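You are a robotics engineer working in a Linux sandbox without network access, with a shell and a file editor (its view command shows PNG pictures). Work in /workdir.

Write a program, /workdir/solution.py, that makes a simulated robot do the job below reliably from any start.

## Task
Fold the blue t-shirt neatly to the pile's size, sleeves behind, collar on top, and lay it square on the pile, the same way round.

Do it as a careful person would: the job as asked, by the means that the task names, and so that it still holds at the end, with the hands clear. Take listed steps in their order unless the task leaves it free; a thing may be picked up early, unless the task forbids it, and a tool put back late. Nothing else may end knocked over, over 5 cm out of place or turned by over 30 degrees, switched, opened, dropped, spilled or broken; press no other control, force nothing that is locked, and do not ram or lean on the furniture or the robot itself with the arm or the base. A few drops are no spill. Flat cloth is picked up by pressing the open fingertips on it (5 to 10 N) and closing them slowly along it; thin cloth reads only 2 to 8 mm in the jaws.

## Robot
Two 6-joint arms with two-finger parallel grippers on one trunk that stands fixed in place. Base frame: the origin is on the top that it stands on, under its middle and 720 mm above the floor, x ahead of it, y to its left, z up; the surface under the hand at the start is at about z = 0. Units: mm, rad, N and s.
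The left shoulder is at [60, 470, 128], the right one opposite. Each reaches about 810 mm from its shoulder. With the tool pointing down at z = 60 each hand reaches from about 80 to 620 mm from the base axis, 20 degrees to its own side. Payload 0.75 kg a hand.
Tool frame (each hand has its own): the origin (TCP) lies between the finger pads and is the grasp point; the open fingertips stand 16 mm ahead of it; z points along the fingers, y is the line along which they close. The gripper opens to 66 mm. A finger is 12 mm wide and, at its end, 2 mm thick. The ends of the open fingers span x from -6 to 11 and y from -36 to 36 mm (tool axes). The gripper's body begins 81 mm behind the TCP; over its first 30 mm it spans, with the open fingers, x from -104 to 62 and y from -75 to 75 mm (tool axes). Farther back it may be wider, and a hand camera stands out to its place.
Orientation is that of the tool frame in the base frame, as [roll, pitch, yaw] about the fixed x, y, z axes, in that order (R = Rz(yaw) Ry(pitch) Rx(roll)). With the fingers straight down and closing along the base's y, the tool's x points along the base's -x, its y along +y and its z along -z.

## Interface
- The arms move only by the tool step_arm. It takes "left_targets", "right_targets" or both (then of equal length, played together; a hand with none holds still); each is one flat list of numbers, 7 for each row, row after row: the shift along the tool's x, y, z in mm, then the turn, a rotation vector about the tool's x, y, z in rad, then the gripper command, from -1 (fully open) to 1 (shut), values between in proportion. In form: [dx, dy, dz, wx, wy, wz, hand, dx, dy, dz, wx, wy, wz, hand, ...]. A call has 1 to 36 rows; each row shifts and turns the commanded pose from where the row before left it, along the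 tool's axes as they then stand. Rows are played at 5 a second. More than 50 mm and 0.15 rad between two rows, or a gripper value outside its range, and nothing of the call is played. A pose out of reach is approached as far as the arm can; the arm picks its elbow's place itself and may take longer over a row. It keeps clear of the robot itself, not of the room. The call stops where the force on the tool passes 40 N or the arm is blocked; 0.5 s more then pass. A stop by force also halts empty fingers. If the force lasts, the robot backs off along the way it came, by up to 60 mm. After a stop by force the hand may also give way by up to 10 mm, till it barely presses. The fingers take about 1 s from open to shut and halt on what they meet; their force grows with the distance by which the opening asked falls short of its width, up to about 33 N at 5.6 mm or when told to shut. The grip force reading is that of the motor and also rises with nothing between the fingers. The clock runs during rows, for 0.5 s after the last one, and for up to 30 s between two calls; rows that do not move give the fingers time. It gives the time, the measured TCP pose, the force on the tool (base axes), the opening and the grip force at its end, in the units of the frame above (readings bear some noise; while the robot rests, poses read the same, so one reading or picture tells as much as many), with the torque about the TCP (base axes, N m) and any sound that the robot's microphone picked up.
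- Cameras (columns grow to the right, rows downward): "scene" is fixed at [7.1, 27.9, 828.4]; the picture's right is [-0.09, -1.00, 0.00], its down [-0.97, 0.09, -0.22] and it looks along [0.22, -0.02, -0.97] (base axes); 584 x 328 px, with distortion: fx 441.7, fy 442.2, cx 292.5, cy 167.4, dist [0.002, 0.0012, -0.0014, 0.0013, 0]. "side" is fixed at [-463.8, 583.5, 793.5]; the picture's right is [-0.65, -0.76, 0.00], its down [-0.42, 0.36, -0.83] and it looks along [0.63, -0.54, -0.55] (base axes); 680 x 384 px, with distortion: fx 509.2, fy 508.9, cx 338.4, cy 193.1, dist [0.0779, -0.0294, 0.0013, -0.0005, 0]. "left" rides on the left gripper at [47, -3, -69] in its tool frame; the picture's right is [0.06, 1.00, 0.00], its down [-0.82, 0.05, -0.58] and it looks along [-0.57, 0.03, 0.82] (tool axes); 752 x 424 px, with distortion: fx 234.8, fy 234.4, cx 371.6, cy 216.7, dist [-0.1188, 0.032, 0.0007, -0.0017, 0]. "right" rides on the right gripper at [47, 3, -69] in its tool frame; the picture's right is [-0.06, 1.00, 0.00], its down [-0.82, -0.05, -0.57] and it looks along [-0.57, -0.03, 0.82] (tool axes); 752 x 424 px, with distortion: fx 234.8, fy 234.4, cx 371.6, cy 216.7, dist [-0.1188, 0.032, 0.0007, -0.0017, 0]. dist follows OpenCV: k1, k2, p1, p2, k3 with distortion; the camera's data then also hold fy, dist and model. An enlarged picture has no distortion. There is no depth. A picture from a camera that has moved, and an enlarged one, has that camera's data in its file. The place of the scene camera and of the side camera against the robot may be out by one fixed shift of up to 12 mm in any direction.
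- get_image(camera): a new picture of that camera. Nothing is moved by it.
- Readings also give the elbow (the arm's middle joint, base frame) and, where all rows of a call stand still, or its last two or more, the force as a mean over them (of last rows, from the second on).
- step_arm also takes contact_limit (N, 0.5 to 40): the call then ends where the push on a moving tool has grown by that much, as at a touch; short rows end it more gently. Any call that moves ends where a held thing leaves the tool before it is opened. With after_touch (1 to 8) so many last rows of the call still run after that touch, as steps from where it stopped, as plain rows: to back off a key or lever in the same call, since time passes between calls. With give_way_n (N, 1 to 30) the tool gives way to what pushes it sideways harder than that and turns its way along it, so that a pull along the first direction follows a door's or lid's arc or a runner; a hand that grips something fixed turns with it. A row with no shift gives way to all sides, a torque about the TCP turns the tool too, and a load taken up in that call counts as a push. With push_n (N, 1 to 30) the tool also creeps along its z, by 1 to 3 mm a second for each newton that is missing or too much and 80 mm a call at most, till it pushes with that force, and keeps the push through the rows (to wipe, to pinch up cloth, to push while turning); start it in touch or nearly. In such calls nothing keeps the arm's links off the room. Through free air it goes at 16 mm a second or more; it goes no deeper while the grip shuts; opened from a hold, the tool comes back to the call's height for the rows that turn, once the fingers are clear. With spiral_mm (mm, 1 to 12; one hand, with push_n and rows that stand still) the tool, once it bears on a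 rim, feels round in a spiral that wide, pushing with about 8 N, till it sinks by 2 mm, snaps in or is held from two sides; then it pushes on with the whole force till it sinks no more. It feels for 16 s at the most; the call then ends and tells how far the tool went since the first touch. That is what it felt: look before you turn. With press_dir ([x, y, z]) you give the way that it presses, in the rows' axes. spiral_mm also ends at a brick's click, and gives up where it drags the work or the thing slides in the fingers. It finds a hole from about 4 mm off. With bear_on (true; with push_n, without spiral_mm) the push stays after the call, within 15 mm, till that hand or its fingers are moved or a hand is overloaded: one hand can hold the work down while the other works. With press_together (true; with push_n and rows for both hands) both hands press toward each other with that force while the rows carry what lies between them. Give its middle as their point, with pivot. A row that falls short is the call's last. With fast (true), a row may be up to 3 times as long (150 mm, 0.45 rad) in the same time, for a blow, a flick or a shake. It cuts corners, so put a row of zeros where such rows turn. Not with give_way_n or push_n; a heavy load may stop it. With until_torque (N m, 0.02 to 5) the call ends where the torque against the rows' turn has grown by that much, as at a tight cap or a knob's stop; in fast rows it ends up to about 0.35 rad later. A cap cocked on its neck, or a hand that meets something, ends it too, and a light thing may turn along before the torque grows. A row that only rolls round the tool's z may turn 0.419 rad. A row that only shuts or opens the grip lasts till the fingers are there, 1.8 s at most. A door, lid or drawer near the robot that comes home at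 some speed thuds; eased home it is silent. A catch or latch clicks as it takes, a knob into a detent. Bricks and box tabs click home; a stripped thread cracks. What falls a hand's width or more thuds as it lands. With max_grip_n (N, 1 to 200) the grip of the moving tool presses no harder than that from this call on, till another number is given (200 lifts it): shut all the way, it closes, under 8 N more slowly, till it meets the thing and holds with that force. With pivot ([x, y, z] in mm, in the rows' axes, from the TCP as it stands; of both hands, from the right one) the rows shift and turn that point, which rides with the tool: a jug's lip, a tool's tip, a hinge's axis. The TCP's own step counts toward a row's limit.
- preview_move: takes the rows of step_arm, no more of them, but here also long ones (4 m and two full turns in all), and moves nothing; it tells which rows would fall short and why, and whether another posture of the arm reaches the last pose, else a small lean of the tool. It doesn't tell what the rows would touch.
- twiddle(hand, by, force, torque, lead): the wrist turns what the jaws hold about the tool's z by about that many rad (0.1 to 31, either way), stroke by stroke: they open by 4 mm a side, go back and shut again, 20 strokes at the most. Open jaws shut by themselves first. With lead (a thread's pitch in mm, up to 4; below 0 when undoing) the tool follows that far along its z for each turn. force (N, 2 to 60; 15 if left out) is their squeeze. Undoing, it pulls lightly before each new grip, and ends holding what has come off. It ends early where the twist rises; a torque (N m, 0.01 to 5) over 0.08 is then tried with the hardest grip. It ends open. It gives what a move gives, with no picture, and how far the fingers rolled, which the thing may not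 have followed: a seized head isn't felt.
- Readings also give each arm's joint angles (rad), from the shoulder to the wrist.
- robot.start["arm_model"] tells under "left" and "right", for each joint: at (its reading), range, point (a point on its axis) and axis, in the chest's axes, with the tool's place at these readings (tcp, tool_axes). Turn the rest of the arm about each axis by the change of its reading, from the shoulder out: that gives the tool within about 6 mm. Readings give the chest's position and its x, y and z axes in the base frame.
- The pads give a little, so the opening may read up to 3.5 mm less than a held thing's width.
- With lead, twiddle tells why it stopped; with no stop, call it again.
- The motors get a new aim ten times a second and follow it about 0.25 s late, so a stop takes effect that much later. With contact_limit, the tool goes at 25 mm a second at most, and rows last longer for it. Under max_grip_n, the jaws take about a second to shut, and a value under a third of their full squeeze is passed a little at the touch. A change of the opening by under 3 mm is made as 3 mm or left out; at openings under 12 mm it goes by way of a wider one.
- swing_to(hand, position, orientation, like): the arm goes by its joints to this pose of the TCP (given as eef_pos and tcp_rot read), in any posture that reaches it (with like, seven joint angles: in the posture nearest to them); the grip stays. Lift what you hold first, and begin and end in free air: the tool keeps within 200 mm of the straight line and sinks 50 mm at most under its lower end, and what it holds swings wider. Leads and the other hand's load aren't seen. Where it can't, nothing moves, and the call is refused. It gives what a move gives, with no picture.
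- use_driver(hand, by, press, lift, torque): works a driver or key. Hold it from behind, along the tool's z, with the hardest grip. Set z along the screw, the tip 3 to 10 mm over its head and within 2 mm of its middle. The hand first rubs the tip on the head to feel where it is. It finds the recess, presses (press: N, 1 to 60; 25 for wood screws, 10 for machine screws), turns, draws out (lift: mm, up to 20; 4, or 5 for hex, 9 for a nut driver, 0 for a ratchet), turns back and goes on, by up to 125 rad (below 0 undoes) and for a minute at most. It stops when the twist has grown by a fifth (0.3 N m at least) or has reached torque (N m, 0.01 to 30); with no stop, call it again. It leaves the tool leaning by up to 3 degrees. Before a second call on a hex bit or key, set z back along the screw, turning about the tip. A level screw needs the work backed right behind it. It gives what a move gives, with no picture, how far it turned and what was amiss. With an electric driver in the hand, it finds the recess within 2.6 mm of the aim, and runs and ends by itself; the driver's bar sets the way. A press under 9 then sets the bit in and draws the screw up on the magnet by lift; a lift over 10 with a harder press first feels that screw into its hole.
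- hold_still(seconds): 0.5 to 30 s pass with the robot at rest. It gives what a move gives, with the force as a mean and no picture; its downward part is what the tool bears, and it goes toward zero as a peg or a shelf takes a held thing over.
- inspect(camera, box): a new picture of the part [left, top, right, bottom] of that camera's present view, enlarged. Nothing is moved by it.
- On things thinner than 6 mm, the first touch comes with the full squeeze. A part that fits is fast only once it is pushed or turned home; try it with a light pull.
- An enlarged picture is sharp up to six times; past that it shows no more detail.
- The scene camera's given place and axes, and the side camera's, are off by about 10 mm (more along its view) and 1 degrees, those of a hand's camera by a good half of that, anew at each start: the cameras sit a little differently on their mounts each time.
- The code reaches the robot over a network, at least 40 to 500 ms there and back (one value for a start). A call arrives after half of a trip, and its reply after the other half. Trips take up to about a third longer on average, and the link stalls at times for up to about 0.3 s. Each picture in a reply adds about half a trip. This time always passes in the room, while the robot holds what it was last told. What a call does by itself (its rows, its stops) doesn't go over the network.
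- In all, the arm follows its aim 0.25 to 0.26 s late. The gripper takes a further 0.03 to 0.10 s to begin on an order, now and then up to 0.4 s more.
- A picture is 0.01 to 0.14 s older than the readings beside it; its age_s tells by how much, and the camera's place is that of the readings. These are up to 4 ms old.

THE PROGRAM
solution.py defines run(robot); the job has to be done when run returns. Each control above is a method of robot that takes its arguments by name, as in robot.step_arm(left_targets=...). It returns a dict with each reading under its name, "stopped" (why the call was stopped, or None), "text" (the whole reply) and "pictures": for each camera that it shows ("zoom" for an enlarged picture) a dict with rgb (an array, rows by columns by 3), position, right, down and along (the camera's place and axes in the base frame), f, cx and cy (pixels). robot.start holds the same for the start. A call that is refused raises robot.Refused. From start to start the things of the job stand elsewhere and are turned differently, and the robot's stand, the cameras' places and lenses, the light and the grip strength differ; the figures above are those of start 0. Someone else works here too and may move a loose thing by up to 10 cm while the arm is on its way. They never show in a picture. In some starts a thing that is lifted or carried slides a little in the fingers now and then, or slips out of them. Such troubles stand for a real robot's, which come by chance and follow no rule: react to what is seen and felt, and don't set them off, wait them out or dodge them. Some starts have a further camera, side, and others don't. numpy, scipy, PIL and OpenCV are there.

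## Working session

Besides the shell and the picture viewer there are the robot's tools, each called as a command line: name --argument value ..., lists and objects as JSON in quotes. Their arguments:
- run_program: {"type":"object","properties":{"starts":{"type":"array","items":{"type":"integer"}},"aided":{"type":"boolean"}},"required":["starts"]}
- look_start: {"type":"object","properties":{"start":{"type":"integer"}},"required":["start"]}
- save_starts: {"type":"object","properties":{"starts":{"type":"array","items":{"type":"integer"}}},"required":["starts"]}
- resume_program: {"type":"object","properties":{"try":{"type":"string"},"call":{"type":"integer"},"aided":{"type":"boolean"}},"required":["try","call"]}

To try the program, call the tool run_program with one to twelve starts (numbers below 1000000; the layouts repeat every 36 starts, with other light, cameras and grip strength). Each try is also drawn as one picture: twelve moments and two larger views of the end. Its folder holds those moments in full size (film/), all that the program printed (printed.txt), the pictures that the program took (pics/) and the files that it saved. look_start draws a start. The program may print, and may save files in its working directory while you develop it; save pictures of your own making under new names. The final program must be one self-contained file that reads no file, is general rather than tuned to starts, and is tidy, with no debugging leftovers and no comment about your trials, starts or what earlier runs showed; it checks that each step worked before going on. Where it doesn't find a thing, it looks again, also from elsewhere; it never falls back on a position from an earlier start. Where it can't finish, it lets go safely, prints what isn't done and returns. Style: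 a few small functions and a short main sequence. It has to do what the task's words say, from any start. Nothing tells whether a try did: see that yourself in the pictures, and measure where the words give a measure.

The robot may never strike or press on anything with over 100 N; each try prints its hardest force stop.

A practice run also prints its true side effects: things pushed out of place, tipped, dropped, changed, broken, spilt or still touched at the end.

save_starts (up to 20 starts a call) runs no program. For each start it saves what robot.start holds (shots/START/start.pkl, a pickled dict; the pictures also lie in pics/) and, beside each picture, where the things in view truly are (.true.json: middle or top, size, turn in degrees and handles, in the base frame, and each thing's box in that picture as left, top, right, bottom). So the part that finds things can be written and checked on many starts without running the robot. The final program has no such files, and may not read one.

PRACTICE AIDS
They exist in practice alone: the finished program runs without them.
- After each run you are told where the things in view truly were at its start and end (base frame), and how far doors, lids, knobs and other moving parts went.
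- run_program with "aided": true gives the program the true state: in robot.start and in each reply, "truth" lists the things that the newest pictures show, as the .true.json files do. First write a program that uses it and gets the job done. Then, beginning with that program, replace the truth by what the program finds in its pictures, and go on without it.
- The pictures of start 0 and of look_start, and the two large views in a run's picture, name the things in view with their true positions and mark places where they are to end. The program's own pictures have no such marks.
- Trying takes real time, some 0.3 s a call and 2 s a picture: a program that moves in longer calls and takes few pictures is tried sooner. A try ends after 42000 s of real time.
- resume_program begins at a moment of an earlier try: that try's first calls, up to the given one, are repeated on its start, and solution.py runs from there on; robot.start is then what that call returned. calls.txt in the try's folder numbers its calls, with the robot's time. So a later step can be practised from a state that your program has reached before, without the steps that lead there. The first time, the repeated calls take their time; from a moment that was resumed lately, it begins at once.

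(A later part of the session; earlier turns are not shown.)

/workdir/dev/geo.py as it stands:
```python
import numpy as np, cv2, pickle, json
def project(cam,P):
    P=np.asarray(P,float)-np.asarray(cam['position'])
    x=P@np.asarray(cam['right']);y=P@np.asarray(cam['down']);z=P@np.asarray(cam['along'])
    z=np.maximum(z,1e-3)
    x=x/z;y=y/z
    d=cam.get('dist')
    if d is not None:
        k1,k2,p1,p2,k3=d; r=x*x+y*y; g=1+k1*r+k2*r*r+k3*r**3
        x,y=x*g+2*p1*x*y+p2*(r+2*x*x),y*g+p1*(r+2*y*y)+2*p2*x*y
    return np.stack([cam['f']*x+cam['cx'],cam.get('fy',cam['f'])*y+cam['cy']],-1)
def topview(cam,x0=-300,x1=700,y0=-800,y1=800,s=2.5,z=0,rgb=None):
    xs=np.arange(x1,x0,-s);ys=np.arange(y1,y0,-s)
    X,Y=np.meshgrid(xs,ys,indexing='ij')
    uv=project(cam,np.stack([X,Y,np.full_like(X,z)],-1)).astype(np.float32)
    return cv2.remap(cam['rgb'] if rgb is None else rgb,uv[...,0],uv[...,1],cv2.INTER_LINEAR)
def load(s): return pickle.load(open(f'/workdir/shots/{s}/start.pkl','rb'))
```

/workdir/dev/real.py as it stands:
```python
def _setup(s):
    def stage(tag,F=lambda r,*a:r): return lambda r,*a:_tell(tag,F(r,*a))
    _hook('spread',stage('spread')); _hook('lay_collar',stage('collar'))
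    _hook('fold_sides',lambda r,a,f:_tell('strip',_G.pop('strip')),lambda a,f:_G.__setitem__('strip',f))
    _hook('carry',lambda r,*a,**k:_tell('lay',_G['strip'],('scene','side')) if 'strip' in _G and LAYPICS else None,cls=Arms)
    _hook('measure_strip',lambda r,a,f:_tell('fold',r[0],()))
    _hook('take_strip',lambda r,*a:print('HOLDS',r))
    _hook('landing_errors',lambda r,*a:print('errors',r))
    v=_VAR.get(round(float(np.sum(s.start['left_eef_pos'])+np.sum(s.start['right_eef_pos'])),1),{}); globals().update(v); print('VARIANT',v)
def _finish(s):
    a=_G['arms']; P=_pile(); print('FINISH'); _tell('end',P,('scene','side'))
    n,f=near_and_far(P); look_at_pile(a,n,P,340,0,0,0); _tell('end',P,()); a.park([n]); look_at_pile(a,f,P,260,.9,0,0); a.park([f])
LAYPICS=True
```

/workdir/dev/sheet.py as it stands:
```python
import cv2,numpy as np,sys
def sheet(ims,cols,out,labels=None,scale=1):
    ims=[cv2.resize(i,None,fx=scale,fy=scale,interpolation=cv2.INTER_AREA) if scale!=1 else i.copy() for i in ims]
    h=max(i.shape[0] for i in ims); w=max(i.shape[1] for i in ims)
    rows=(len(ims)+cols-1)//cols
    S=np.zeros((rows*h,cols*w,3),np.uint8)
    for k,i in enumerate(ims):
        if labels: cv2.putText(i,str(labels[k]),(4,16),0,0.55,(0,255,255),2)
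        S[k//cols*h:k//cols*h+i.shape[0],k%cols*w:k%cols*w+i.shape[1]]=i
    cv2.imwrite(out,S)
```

View /workdir/view/a.png

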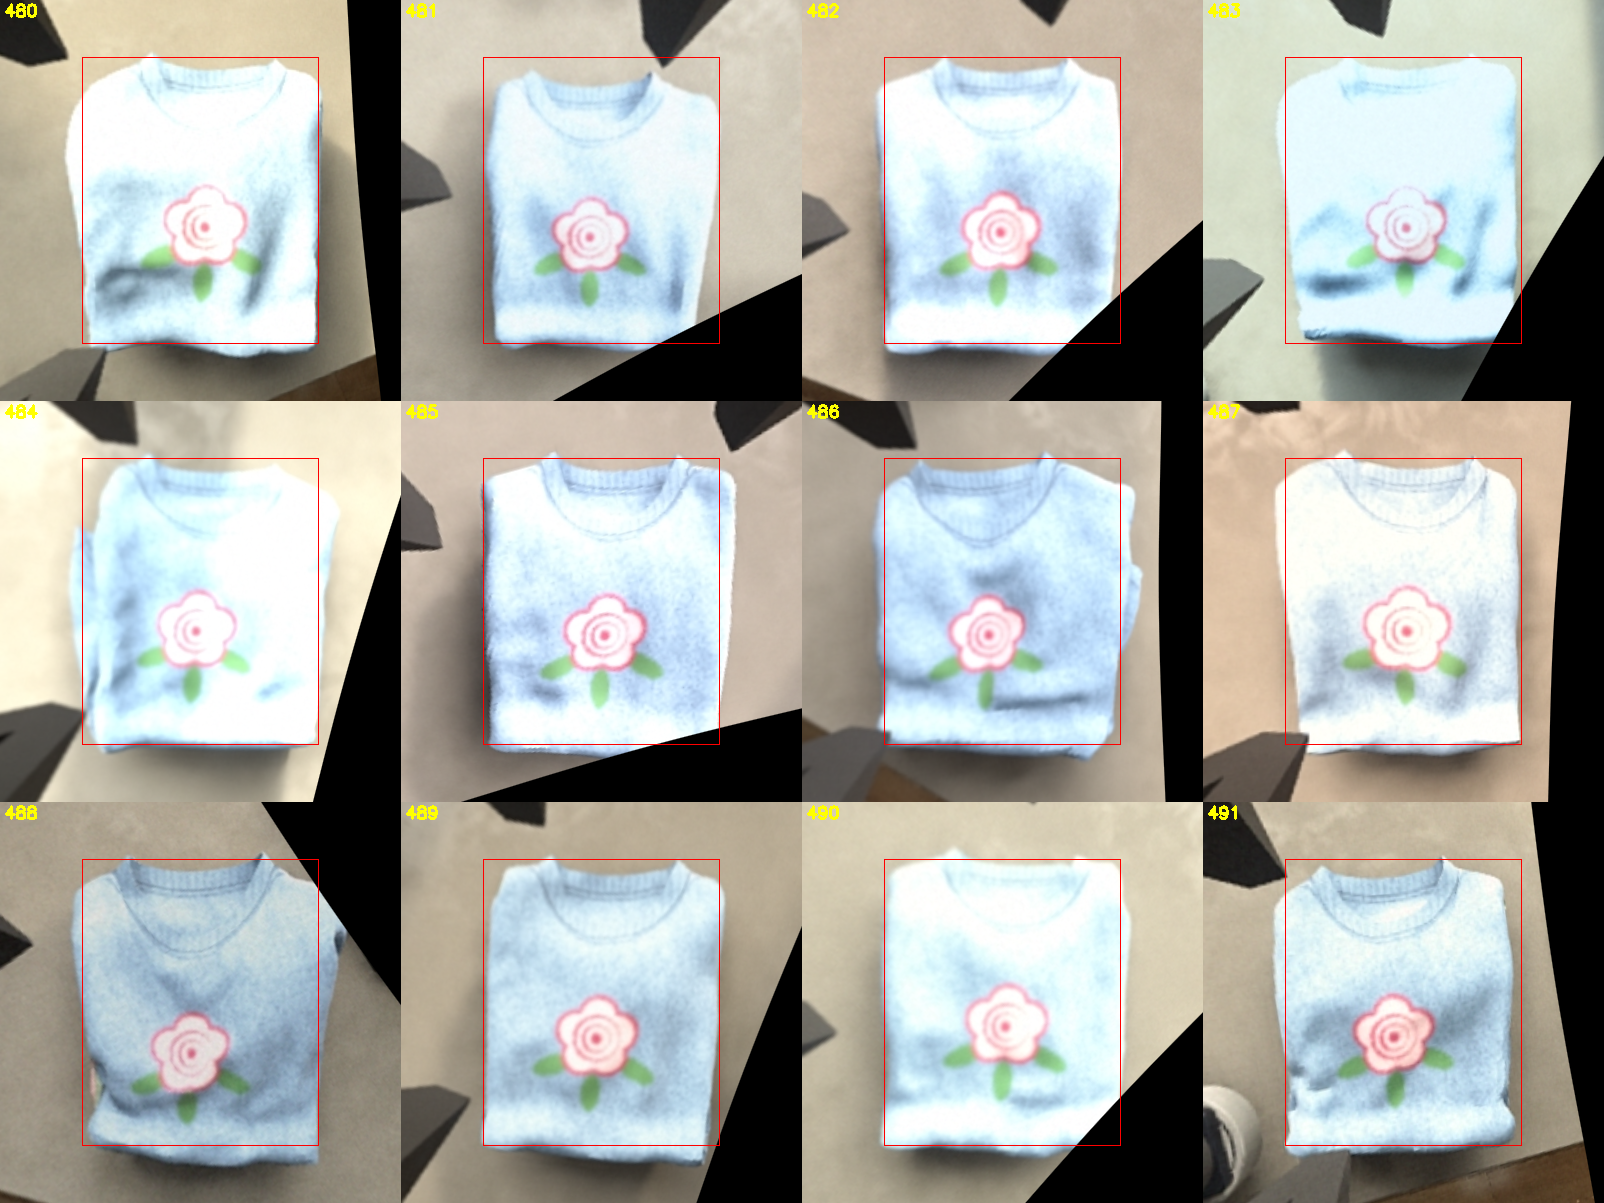

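```bash
cd /workdir; for s in runs/053_start*; do echo "$s: $(cat $s/printed.txt | head -3)"; done; cat dev/uv.py
```

```text
runs/053_start480: 
runs/053_start481: 
runs/053_start482: 
runs/053_start483: 
runs/053_start484: 
runs/053_start485: 
runs/053_start486: 
runs/053_start487: 
runs/053_start488: 
runs/053_start489: 
runs/053_start490: 
runs/053_start491: 
# uv.py RUN : results of a pure unaided run, from the last overhead picture, in the pile frame seen just before
from off import *
import json, re, os
from PIL import Image
import functools
@functools.lru_cache(None)
def fingers(d,end):
    g=sum(cv2.imread(p).mean(2).astype(np.float32) for p in glob.glob(d+'/*_'+end)); clear=np.ones(g.shape,np.uint8)
    finger=np.array([(-16,-16),(10,-12),(330,30),(450,30),(450,330),(60,330),(-18,25)])
    for side,tip in zip((-1,1),(np.array((290.,180)),np.array((460.,180)))):
        wedge=np.ones((61,61),np.float32); cv2.fillPoly(wedge,[np.array([(0,0),(60,21),(60,70),(14,70),(-3,22)])*(side,1)+(30,20)],0)
        at=cv2.minMaxLoc(cv2.matchTemplate(cv2.getRectSubPix(g,(181,181),(tip[0],tip[1]+10)),wedge,cv2.TM_CCOEFF_NORMED))[3]
        cv2.fillPoly(clear,[np.int32(tip+at-60+finger*(side,1))],0)
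    return clear
class PV(View):
    def __init__(s, path, colour, z):
        cam=json.load(open(path[:-4]+'.json')); cam={k:(np.array(v,float) if isinstance(v,list) else v) for k,v in cam.items()}
        cam['rgb']=np.array(Image.open(path).convert('RGB')); s.camera=s.picture=cam; s.z=z; s.name='x'
        s.rgb=cv2.GaussianBlur(cam['rgb'].astype(np.float32),(0,0),.8); s.clear=np.ones(s.rgb.shape[:2],np.uint8)
        s.clear=fingers(os.path.dirname(path),path.split('_')[-1])
        s.evidence=np.float32(colour(s)*s.clear)
def result(d):
    P=sorted(glob.glob(d+'/pics/*.png')); last=P[-1]; hand=last.split('_')[-1][:-4]
    same=[p for p in P if p.endswith(hand+'.png')]; J=lambda p: json.load(open(p[:-4]+'.json'))
    n=int(os.path.basename(last)[:3])
    before=[p for p in same if int(os.path.basename(p)[:3])<n-8 and np.linalg.norm(np.subtract(J(p)['position'],J(last)['position']))<25]
    A=PV(before[-1],pale,RIM_LEVEL); c=A.camera; mid=true_pile(int(d.split('start')[-1])).origin
    F,score=fit_pile(A,true_pile(int(d.split('start')[-1])),70,.3); F,score=fit(A,PILE,F,(0,0),(170,190),10,.1,2)
    V=PV(last,blue,55)
    return A,V,F,score
if __name__=='__main__':
    ims=[];lab=[]
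    for run in sys.argv[1].split(','):
      for d in sorted(glob.glob(f'/workdir/runs/{run}_*'),key=lambda d:int(d.split('start')[-1])):
        k=d.split('start')[-1]
        if len(sys.argv)>2 and k not in sys.argv[2].split(','): continue
        try: A,V,F,score=result(d)
        except Exception as e: print(k,'no result',repr(e)); continue
        E=np.array([[edge(V,F.at((0,v)),s*F.u) for s in(-1,1)] for v in(-85,-40,0,40,60,78)])
        ends=[max(edge(V,F.at((u,0)),s*F.v) for u in(-55,0,55)) for s in(-1,1)]
        print(run,k.rjust(3),'AB'[int(F.v[0]<0)],'fit %.2f'%score,'widths',E.sum(1).astype(int),'extent',E.max(0).astype(int),int(E.max(0).sum()),'ends',np.int32(ends),int(sum(ends)),open(d+'/printed.txt').read().strip())
        im=rect(V.camera,F,55,160,.8); cv2.rectangle(im,(200-118,200-143),(200+118,200+143),(0,0,255),1); ims.append(im); lab.append(k)
    sheet(ims,4,'/workdir/view/a.png',lab,1)
```

View /workdir/runs/053_start484/film.png

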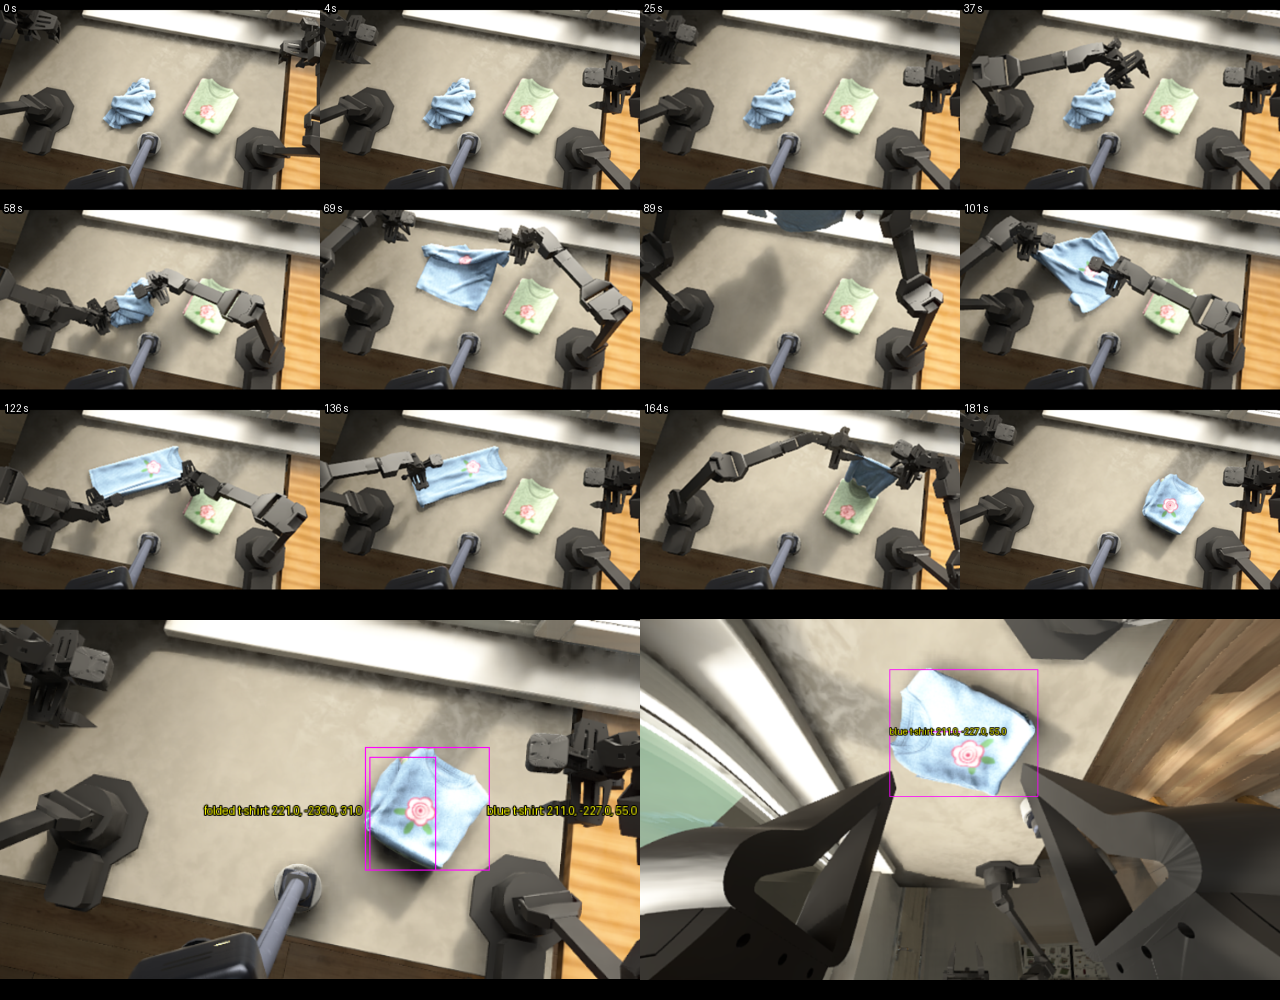

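```bash
cd /workdir; ls runs/053_start484 runs/053_start484/film runs/053_start484/pics; cat dev/mp.py
```

```text
runs/053_start484:
calls.txt
film
film.png
pics
printed.txt
solution.py

runs/053_start484/film:
00_0s.png
01_4s.png
02_25s.png
03_37s.png
04_58s.png
05_69s.png
06_89s.png
07_101s.png
08_122s.png
09_136s.png
10_164s.png
11_181s.png

runs/053_start484/pics:
000_left.json
000_left.png
000_right.json
000_right.png
000_scene.json
000_scene.png
000_side.json
000_side.png
002_left.json
002_left.png
003_scene.json
003_scene.png
004_right.json
004_right.png
005_scene.json
005_scene.png
007_right.json
007_right.png
009_right.json
009_right.png
012_right.json
012_right.png
014_right.json
014_right.png
017_right.json
017_right.png
019_right.json
019_right.png
023_left.json
023_left.png
026_left.json
026_left.png
028_left.json
028_left.png
030_left.json
030_left.png
033_left.json
033_left.png
035_scene.json
035_scene.png
037_left.json
037_left.png
039_left.json
039_left.png
041_left.json
041_left.png
044_right.json
044_right.png
046_right.json
046_right.png
048_right.json
048_right.png
063_left.json
063_left.png
066_left.json
066_left.png
068_left.json
068_left.png
083_right.json
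083_right.png
085_right.json
085_right.png
087_right.json
087_right.png
096_right.json
096_right.png
097_left.json
097_left.png
105_right.json
105_right.png
108_right.json
108_right.png
112_left.json
112_left.png
115_left.json
115_left.png
117_left.json
117_left.png
121_right.json
121_right.png
144_right.json
144_right.png
# mp.py RUN START names... : montage of raw pictures
import sys,cv2,glob
from sheet import sheet
run,k=sys.argv[1:3]; d=f'/workdir/runs/{run}_start{k}/pics/'
P=[glob.glob(d+n.zfill(3)+'_*.png')[0] for n in sys.argv[3:]]
sheet([cv2.imread(p) for p in P],2,'/workdir/view/a.png',[p.split('/')[-1] for p in P],1)
```

```bash
cd /workdir/dev; python3 mp.py 053 484 68 97 112 115 117 144; cat t3.py; cat ../runs/053_start484/calls.txt | sed -n 55,135p | cut -c1-150
```

```text
from off import *
R=[]
for run in sys.argv[1:]:
  for d in sorted(glob.glob(f'/workdir/runs/{run}_*')):
    k=d.split('start')[-1]; P=pics(run,k); F=pile_of(P[::-1]) or pile_of(P)
    t=[x for p in P if p[4] for x in p[4] if 'blue' in x['name']][-1]
    if not F: continue
    c=F.inside(np.array(t['corners'])[:,:2]); c=c[np.argsort(np.arctan2(c[:,1],c[:,0]))]
    R.append((int(F.v[0]<0),run,k,int(k)%36,*F.inside(t['centre'][:2]),*c.ravel(),*F.inside(t['neck'][:2])))
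for r in sorted(R): print('AB'[r[0]],*r[1:3],'L%2d'%r[3],'c %3d %3d | %4d %4d | %4d %4d | %4d %4d | %4d %4d | neck %3d %3d'%r[4:])
for b in (0,1): print('AB'[b],np.mean([r[4:] for r in R if r[0]==b],0),np.std([r[4:] for r in R if r[0]==b],0))
55 75.4 s step_arm
56 75.4 s get_image
57 76.4 s step_arm
58 76.4 s get_image
59 77.7 s step_arm
60 79.2 s step_arm
61 83.2 s step_arm
62 89.4 s step_arm
63 94.0 s step_arm
64 94.8 s step_arm
65 95.9 s step_arm
66 97.1 s step_arm
67 97.9 s step_arm
68 100.7 s step_arm
69 100.7 s get_image
70 101.8 s step_arm
71 101.8 s get_image
72 102.7 s step_arm
73 102.8 s get_image
74 104.0 s step_arm
75 105.4 s step_arm
76 108.9 s step_arm
77 113.4 s step_arm
78 115.8 s step_arm
79 117.8 s step_arm
80 117.9 s get_image
81 118.0 s get_image
82 120.5 s step_arm
83 122.0 s step_arm
84 122.9 s step_arm
85 124.6 s step_arm
86 126.0 s step_arm
87 127.8 s step_arm
88 127.8 s get_image
89 129.1 s step_arm
90 129.2 s get_image
91 130.4 s step_arm
92 133.0 s step_arm
93 134.8 s step_arm
94 134.8 s get_image
95 136.1 s step_arm
96 136.1 s get_image
97 137.8 s step_arm
98 137.8 s get_image
99 139.3 s step_arm
100 141.3 s step_arm
101 143.1 s step_arm
102 143.1 s get_image
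103 145.0 s step_arm
104 148.9 s step_arm
105 150.1 s step_arm
106 151.4 s step_arm
107 155.6 s step_arm
108 161.7 s step_arm
109 162.8 s step_arm
110 164.2 s step_arm
111 165.5 s step_arm
112 167.4 s step_arm
113 168.6 s step_arm
114 169.7 s step_arm
115 170.5 s step_arm
116 172.5 s step_arm
117 173.7 s step_arm
118 174.5 s step_arm
119 177.7 s step_arm
120 179.4 s step_arm
121 179.5 s get_image
122 181.3 s step_arm
```

View /workdir/view/a.png

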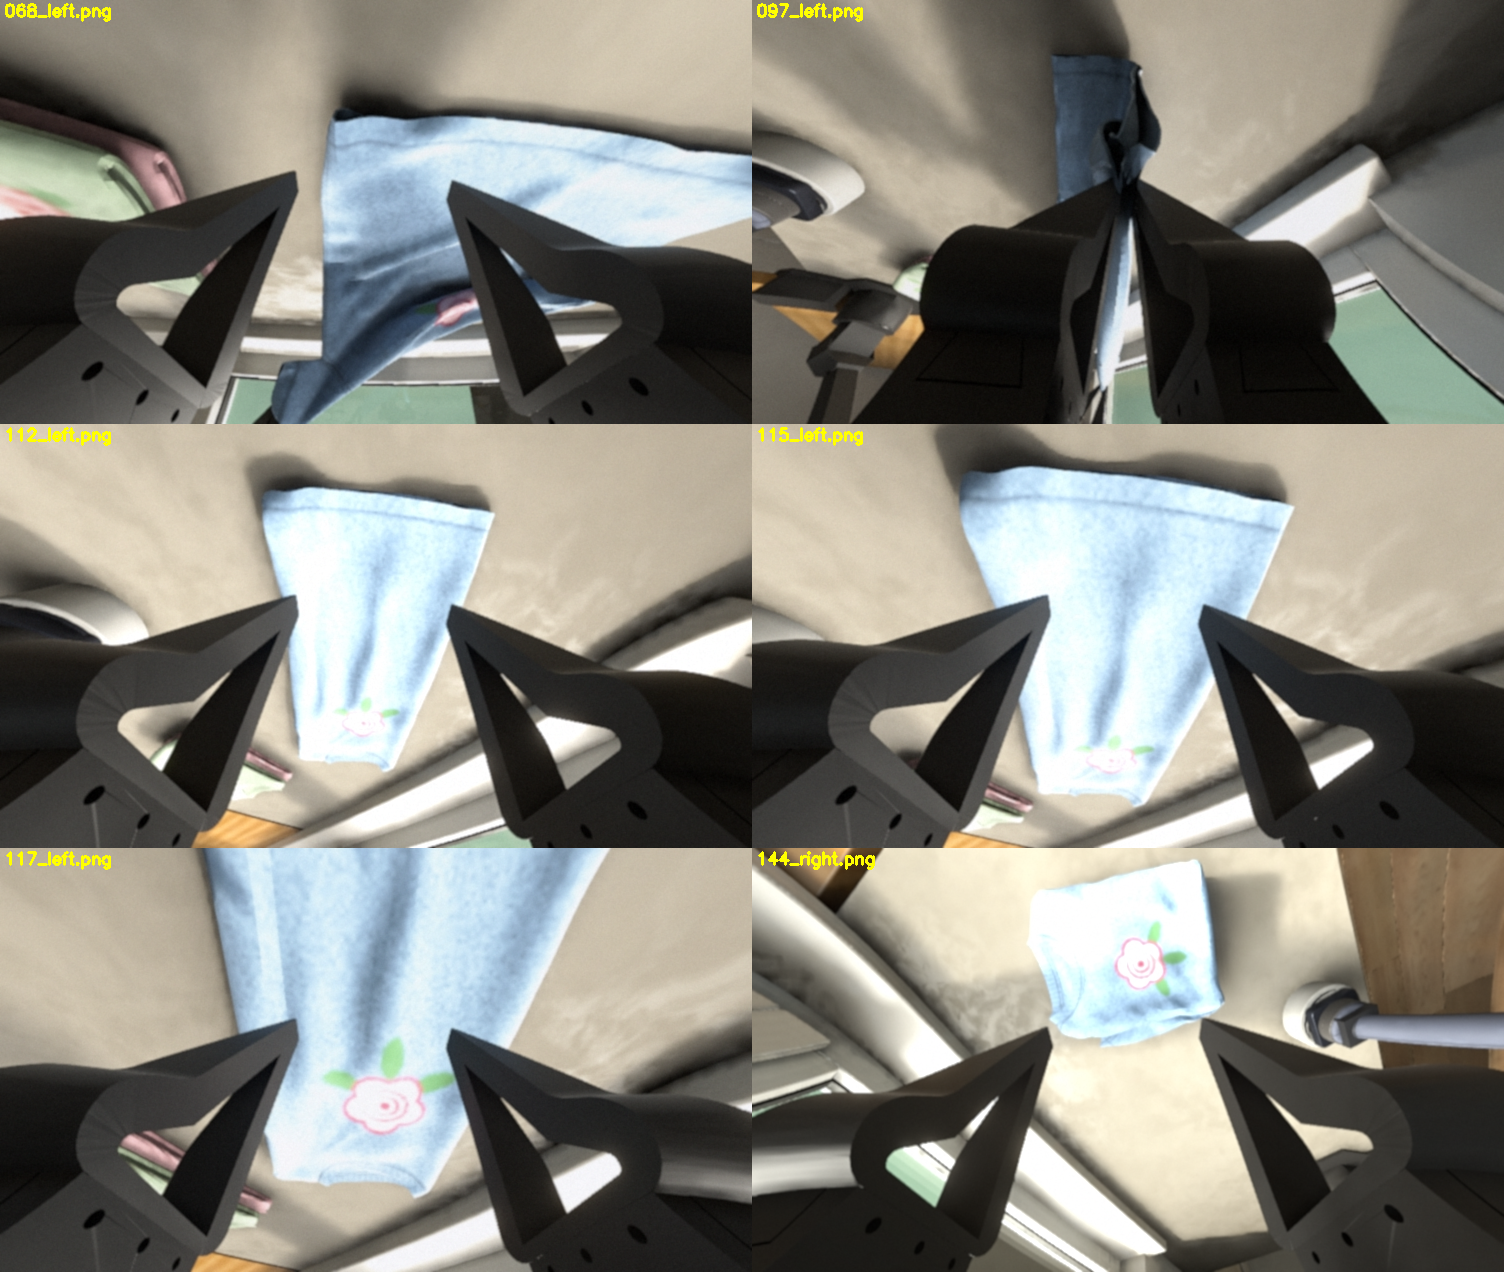

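```bash
cd /workdir/dev
ls ../runs | cut -c1-3 | uniq -c | tail -22; cat off.py; cat all.py; cat ex.py
```

```text
      1 032
      1 033
     12 034
     12 035
     12 036
      1 037
      1 038
     12 039
     12 040
     12 041
     12 042
     12 043
     12 044
     12 045
     12 046
     12 047
      1 048
      1 049
      1 050
      1 051
     12 052
     12 053
"offline helpers: a stand-in for Arms that serves saved pictures"
import json,pickle,glob,time,sys
exec(open('/workdir/dev/core.py').read())
from ld import pics,rgb
from geo import load
from sheet import sheet
np.set_printoptions(suppress=True,precision=1,linewidth=200)
class Still(Arms):
    "serves saved pictures: s.view(p,colour,z)"
    def __init__(s): s.robot=s; s.offsets={h:np.zeros(8) for h in HANDS}; s.mounts={h:np.zeros(3) for h in HANDS}; s.greys={h:0 for h in HANDS}
    def get_image(s,camera): return {'pictures':{camera:s.cam}}
    def view(s,p,colour,z): s.cam=rgb(p[2]); s.readings=p[3]; return View(s,p[1],colour,z)
def things(k): return json.load(open(f'/workdir/shots/{k}/pics/000_scene.true.json'))['things']
def true_heap(k):
    t=[t for t in things(k) if 'blue' in t['name']][0]; A,B=np.array(t['own_corners'][2:])[:,:2]; return Frame(A,heading(B-A)+np.pi/2)
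def true_pile(k):
    T=sorted([t for t in things(k%36) if 'folded' in t['name']],key=lambda t:-t['centre'][2])
    if T and T[0]['centre'][2]>25: return Frame(T[0]['centre'][:2],np.radians(T[0]['yaw']+90))
def pile_of(P):
    for p in P:
        T=sorted([t for t in p[4] or [] if 'folded' in t['name']],key=lambda t:-t['centre'][2])
        if T and T[0]['centre'][2]>25: return Frame(T[0]['centre'][:2],np.radians(T[0]['yaw']+90))
def rect(c,F,z,half=150,cell=1):
    xy=F.at(square(half,cell)*(1,-1)); px=project(c,np.concatenate([xy,np.full_like(xy[...,:1],z)],-1)).astype(np.float32)
    return cv2.remap(c['rgb'][...,::-1],px,None,cv2.INTER_LINEAR)
from off import *
import re,pk,os
rows=[]
cache=pickle.load(open('/tmp/all.pkl','rb')) if os.path.exists('/tmp/all.pkl') else {}
for run in sys.argv[1:]:
    for d in sorted(glob.glob(f'/workdir/runs/{run}_*'),key=lambda d:int(d.split('start')[-1])):
        k=d.split('start')[-1]
        if (run,k) not in cache:
            T=open(d+'/log.txt').read(); m=[np.array(eval(x)) for x in re.findall(r'TRUTH (?:lay|strip) (\[\[.*?\]\])',T)]
            r=pk.packet(run,k)
            if not r or len(m)<6: continue
            E,ends,F=r; b=int(F.v[0]<0); m=np.array([x[[1,0,2,3,4] if b else [0,1,3,2,4]] for x in m])
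            e=[float(x) for x in re.findall(r'\(?(-?[\d.]+)\)?[,}]',re.search(r'errors (.*)',T).group(1))]
            w=[float(x) for x in re.findall(r'WIDTH ([\d.]+)',T)]
            cache[run,k]=dict(b=b,m=m,e=e,w=w,E=E,ends=ends)
        c=cache[run,k]; rows.append((run,k,c))
pickle.dump(cache,open('/tmp/all.pkl','wb'))
if __name__=='__main__':
  print('run  k  L  err(r,l) | st2 farcuff farhem | end farcuff heldcuff neck farhem heldhem | strip c m h | packet maxw ext')
  for b in (0,1):
    for run,k,c in sorted(rows,key=lambda r:r[2]['e'][0]):
        if c['b']!=b: continue
        m=c['m']; w=c['w']
        print('AB'[b],run,k.rjust(3),'L%2d'%(int(k)%36),'%4d %4d'%tuple(c['e'][:2]),'| %4d %4d'%(m[2,2,0],m[2,0,0]),'| %4d %4d %4d %4d %4d'%(m[5,2,0],m[5,3,0],m[5,4,0],m[5,0,0],m[5,1,0]),'| %3d %3d %3d'%(w[1],w[4],w[3]),'| %3d %3d'%(c['E'].sum(1).max(),c['E'].max(0).sum()))
# ex.py RUNS : extents per side and end, in the true pile frame, means by way
from uv import *
import pk
from multiprocessing import Pool
def one(d):
    run,k=d.split('/')[-1].split('_start')
    if os.path.exists(d+'/log.pkl'):
        r=pk.packet(run,k)
        if not r: return
        E,ends,F=r
    else:
        A,V,F,_=result(d); E=np.array([[edge(V,F.at((0,v)),s*F.u) for s in(-1,1)] for v in(-85,-40,0,40,60,78)]); ends=[edge(V,F.at((0,0)),s*F.v) for s in(-1,1)]
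    return int(F.v[0]<0),run,int(k),int(k)%36,*E[0],*E[2],*E[2:].max(0),*ends
if __name__=='__main__':
    R=sorted(filter(None,Pool(2).map(one,[d for r in sys.argv[1:] for d in glob.glob(f'/workdir/runs/{r}_*')])),key=lambda r:(r[0],r[3]))
    for r in R: print('AB'[r[0]],r[1],r[2],'L%2d fold %3d %3d mid %3d %3d top %3d %3d ends %3d %3d'%r[3:],' w %3d %3d  off %3d %3d'%(r[4]+r[5],r[8]+r[9],(r[5]-r[4])/2,(r[9]-r[8])/2))
    for b in(0,1): X=np.array([r[4:] for r in R if r[0]==b]); print('AB'[b],len(X),'median',np.median(X,0),'sd',1.48*np.median(np.abs(X-np.median(X,0)),0))
```

```bash
cd /workdir/dev; cat pk.py; cat ld.py; sed -n 1,200p mk.py | head -80; ls /tmp/all.pkl; nproc
```

```text
from off import *
import re
# packet's outline from the last overhead picture, in the true pile frame
def packet(run,k):
    d=f'/workdir/runs/{run}_start{k}'; P=pics(run,k); L=pickle.load(open(d+'/log.pkl','rb')); S=Still(); O=[e[1] for e in L if e[0]=='offsets']
    if O: S.offsets=O[-1]
    Q=[p for p in P if ('_finish' in p[0] or 'check_result' in p[0]) and p[1] in HANDS]
    if not Q: return
    Q=[p for p in Q if '_finish' in p[0]] or Q
    for p in P[2:16]:
        if p[1]==Q[0][1]: S.view(p,blue,0)
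    F=pile_of(P[::-1]) or Frame(*[e[1:] for e in L if e[0]=='pile'][-1]); V=S.view(Q[0],blue,55)
    E=np.array([[edge(V,F.at((0,v)),s*F.u) for s in(-1,1)] for v in(-85,-40,0,40,60,78)])
    ends=[edge(V,F.at((0,0)),-F.v),edge(V,F.at((0,0)),F.v)]
    return E,ends,F
if __name__=='__main__':
  for run in sys.argv[1:]:
    for d in sorted(glob.glob(f'/workdir/runs/{run}_*'),key=lambda d:int(d.split('start')[-1])):
        k=d.split('start')[-1]; r=packet(run,k)
        if not r: continue
        E,ends,F=r; T=open(d+'/log.txt').read(); w=[int(float(x)) for x in re.findall(r'WIDTH ([\d.]+)',T)]
        print(run,k.rjust(3),'AB'[int(F.v[0]<0)],'strip',[w[1],w[4],w[3]] if len(w)>4 else w,'widths',E.sum(1).astype(int),'extent',E.max(0).astype(int),int(E.max(0).sum()),'ends',np.int32(ends),int(sum(ends)))
import pickle,glob,cv2,numpy as np,json
from scipy.spatial.transform import Rotation as Rot
def pics(run,k):
    "list of (where, name, cam, readings, truth)"
    d=glob.glob(f'/workdir/runs/{run}_start{k}')[0]; L=pickle.load(open(d+'/log.pkl','rb')); F=[f for f in sorted(glob.glob(d+'/pics/*.png')) if not f.split('/')[-1].startswith('000')]; i=0; out=[]; r=None; tag=''
    for e in L:
        if e[0].startswith('pic '):
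            c={k:(np.array(v) if isinstance(v,list) else v) for k,v in e[1].items()}; c['file']=F[i]; i+=1; n=e[0][4:]
            out.append((e[3] if len(e)>3 else tag,n,c,r,e[2]))
        elif e[0] in('fit','pile','offsets'): pass
        else: tag,r=e[0],e[1]
    return out
def rgb(c): c['rgb']=cv2.imread(c['file'])[...,::-1].copy(); return c
"mk.py 'starts:dict' ... -> dev solution with per-start variants"
import sys,pickle,numpy as np
V={}
for a in sys.argv[1:]:
    ks,d=a.split(':',1)
    for k in ks.split(','):
        s=pickle.load(open(f'/workdir/shots/{k}/start.pkl','rb')); V.setdefault(round(float(np.sum(s['left_eef_pos'])+np.sum(s['right_eef_pos'])),1),{}).update(eval('dict(%s)'%d))
open('/workdir/solution.py','w').write(''.join(open(f).read() for f in('core.py','spy.py','real.py'))+'_VAR=%r\n'%V)
/tmp/all.pkl
2
```

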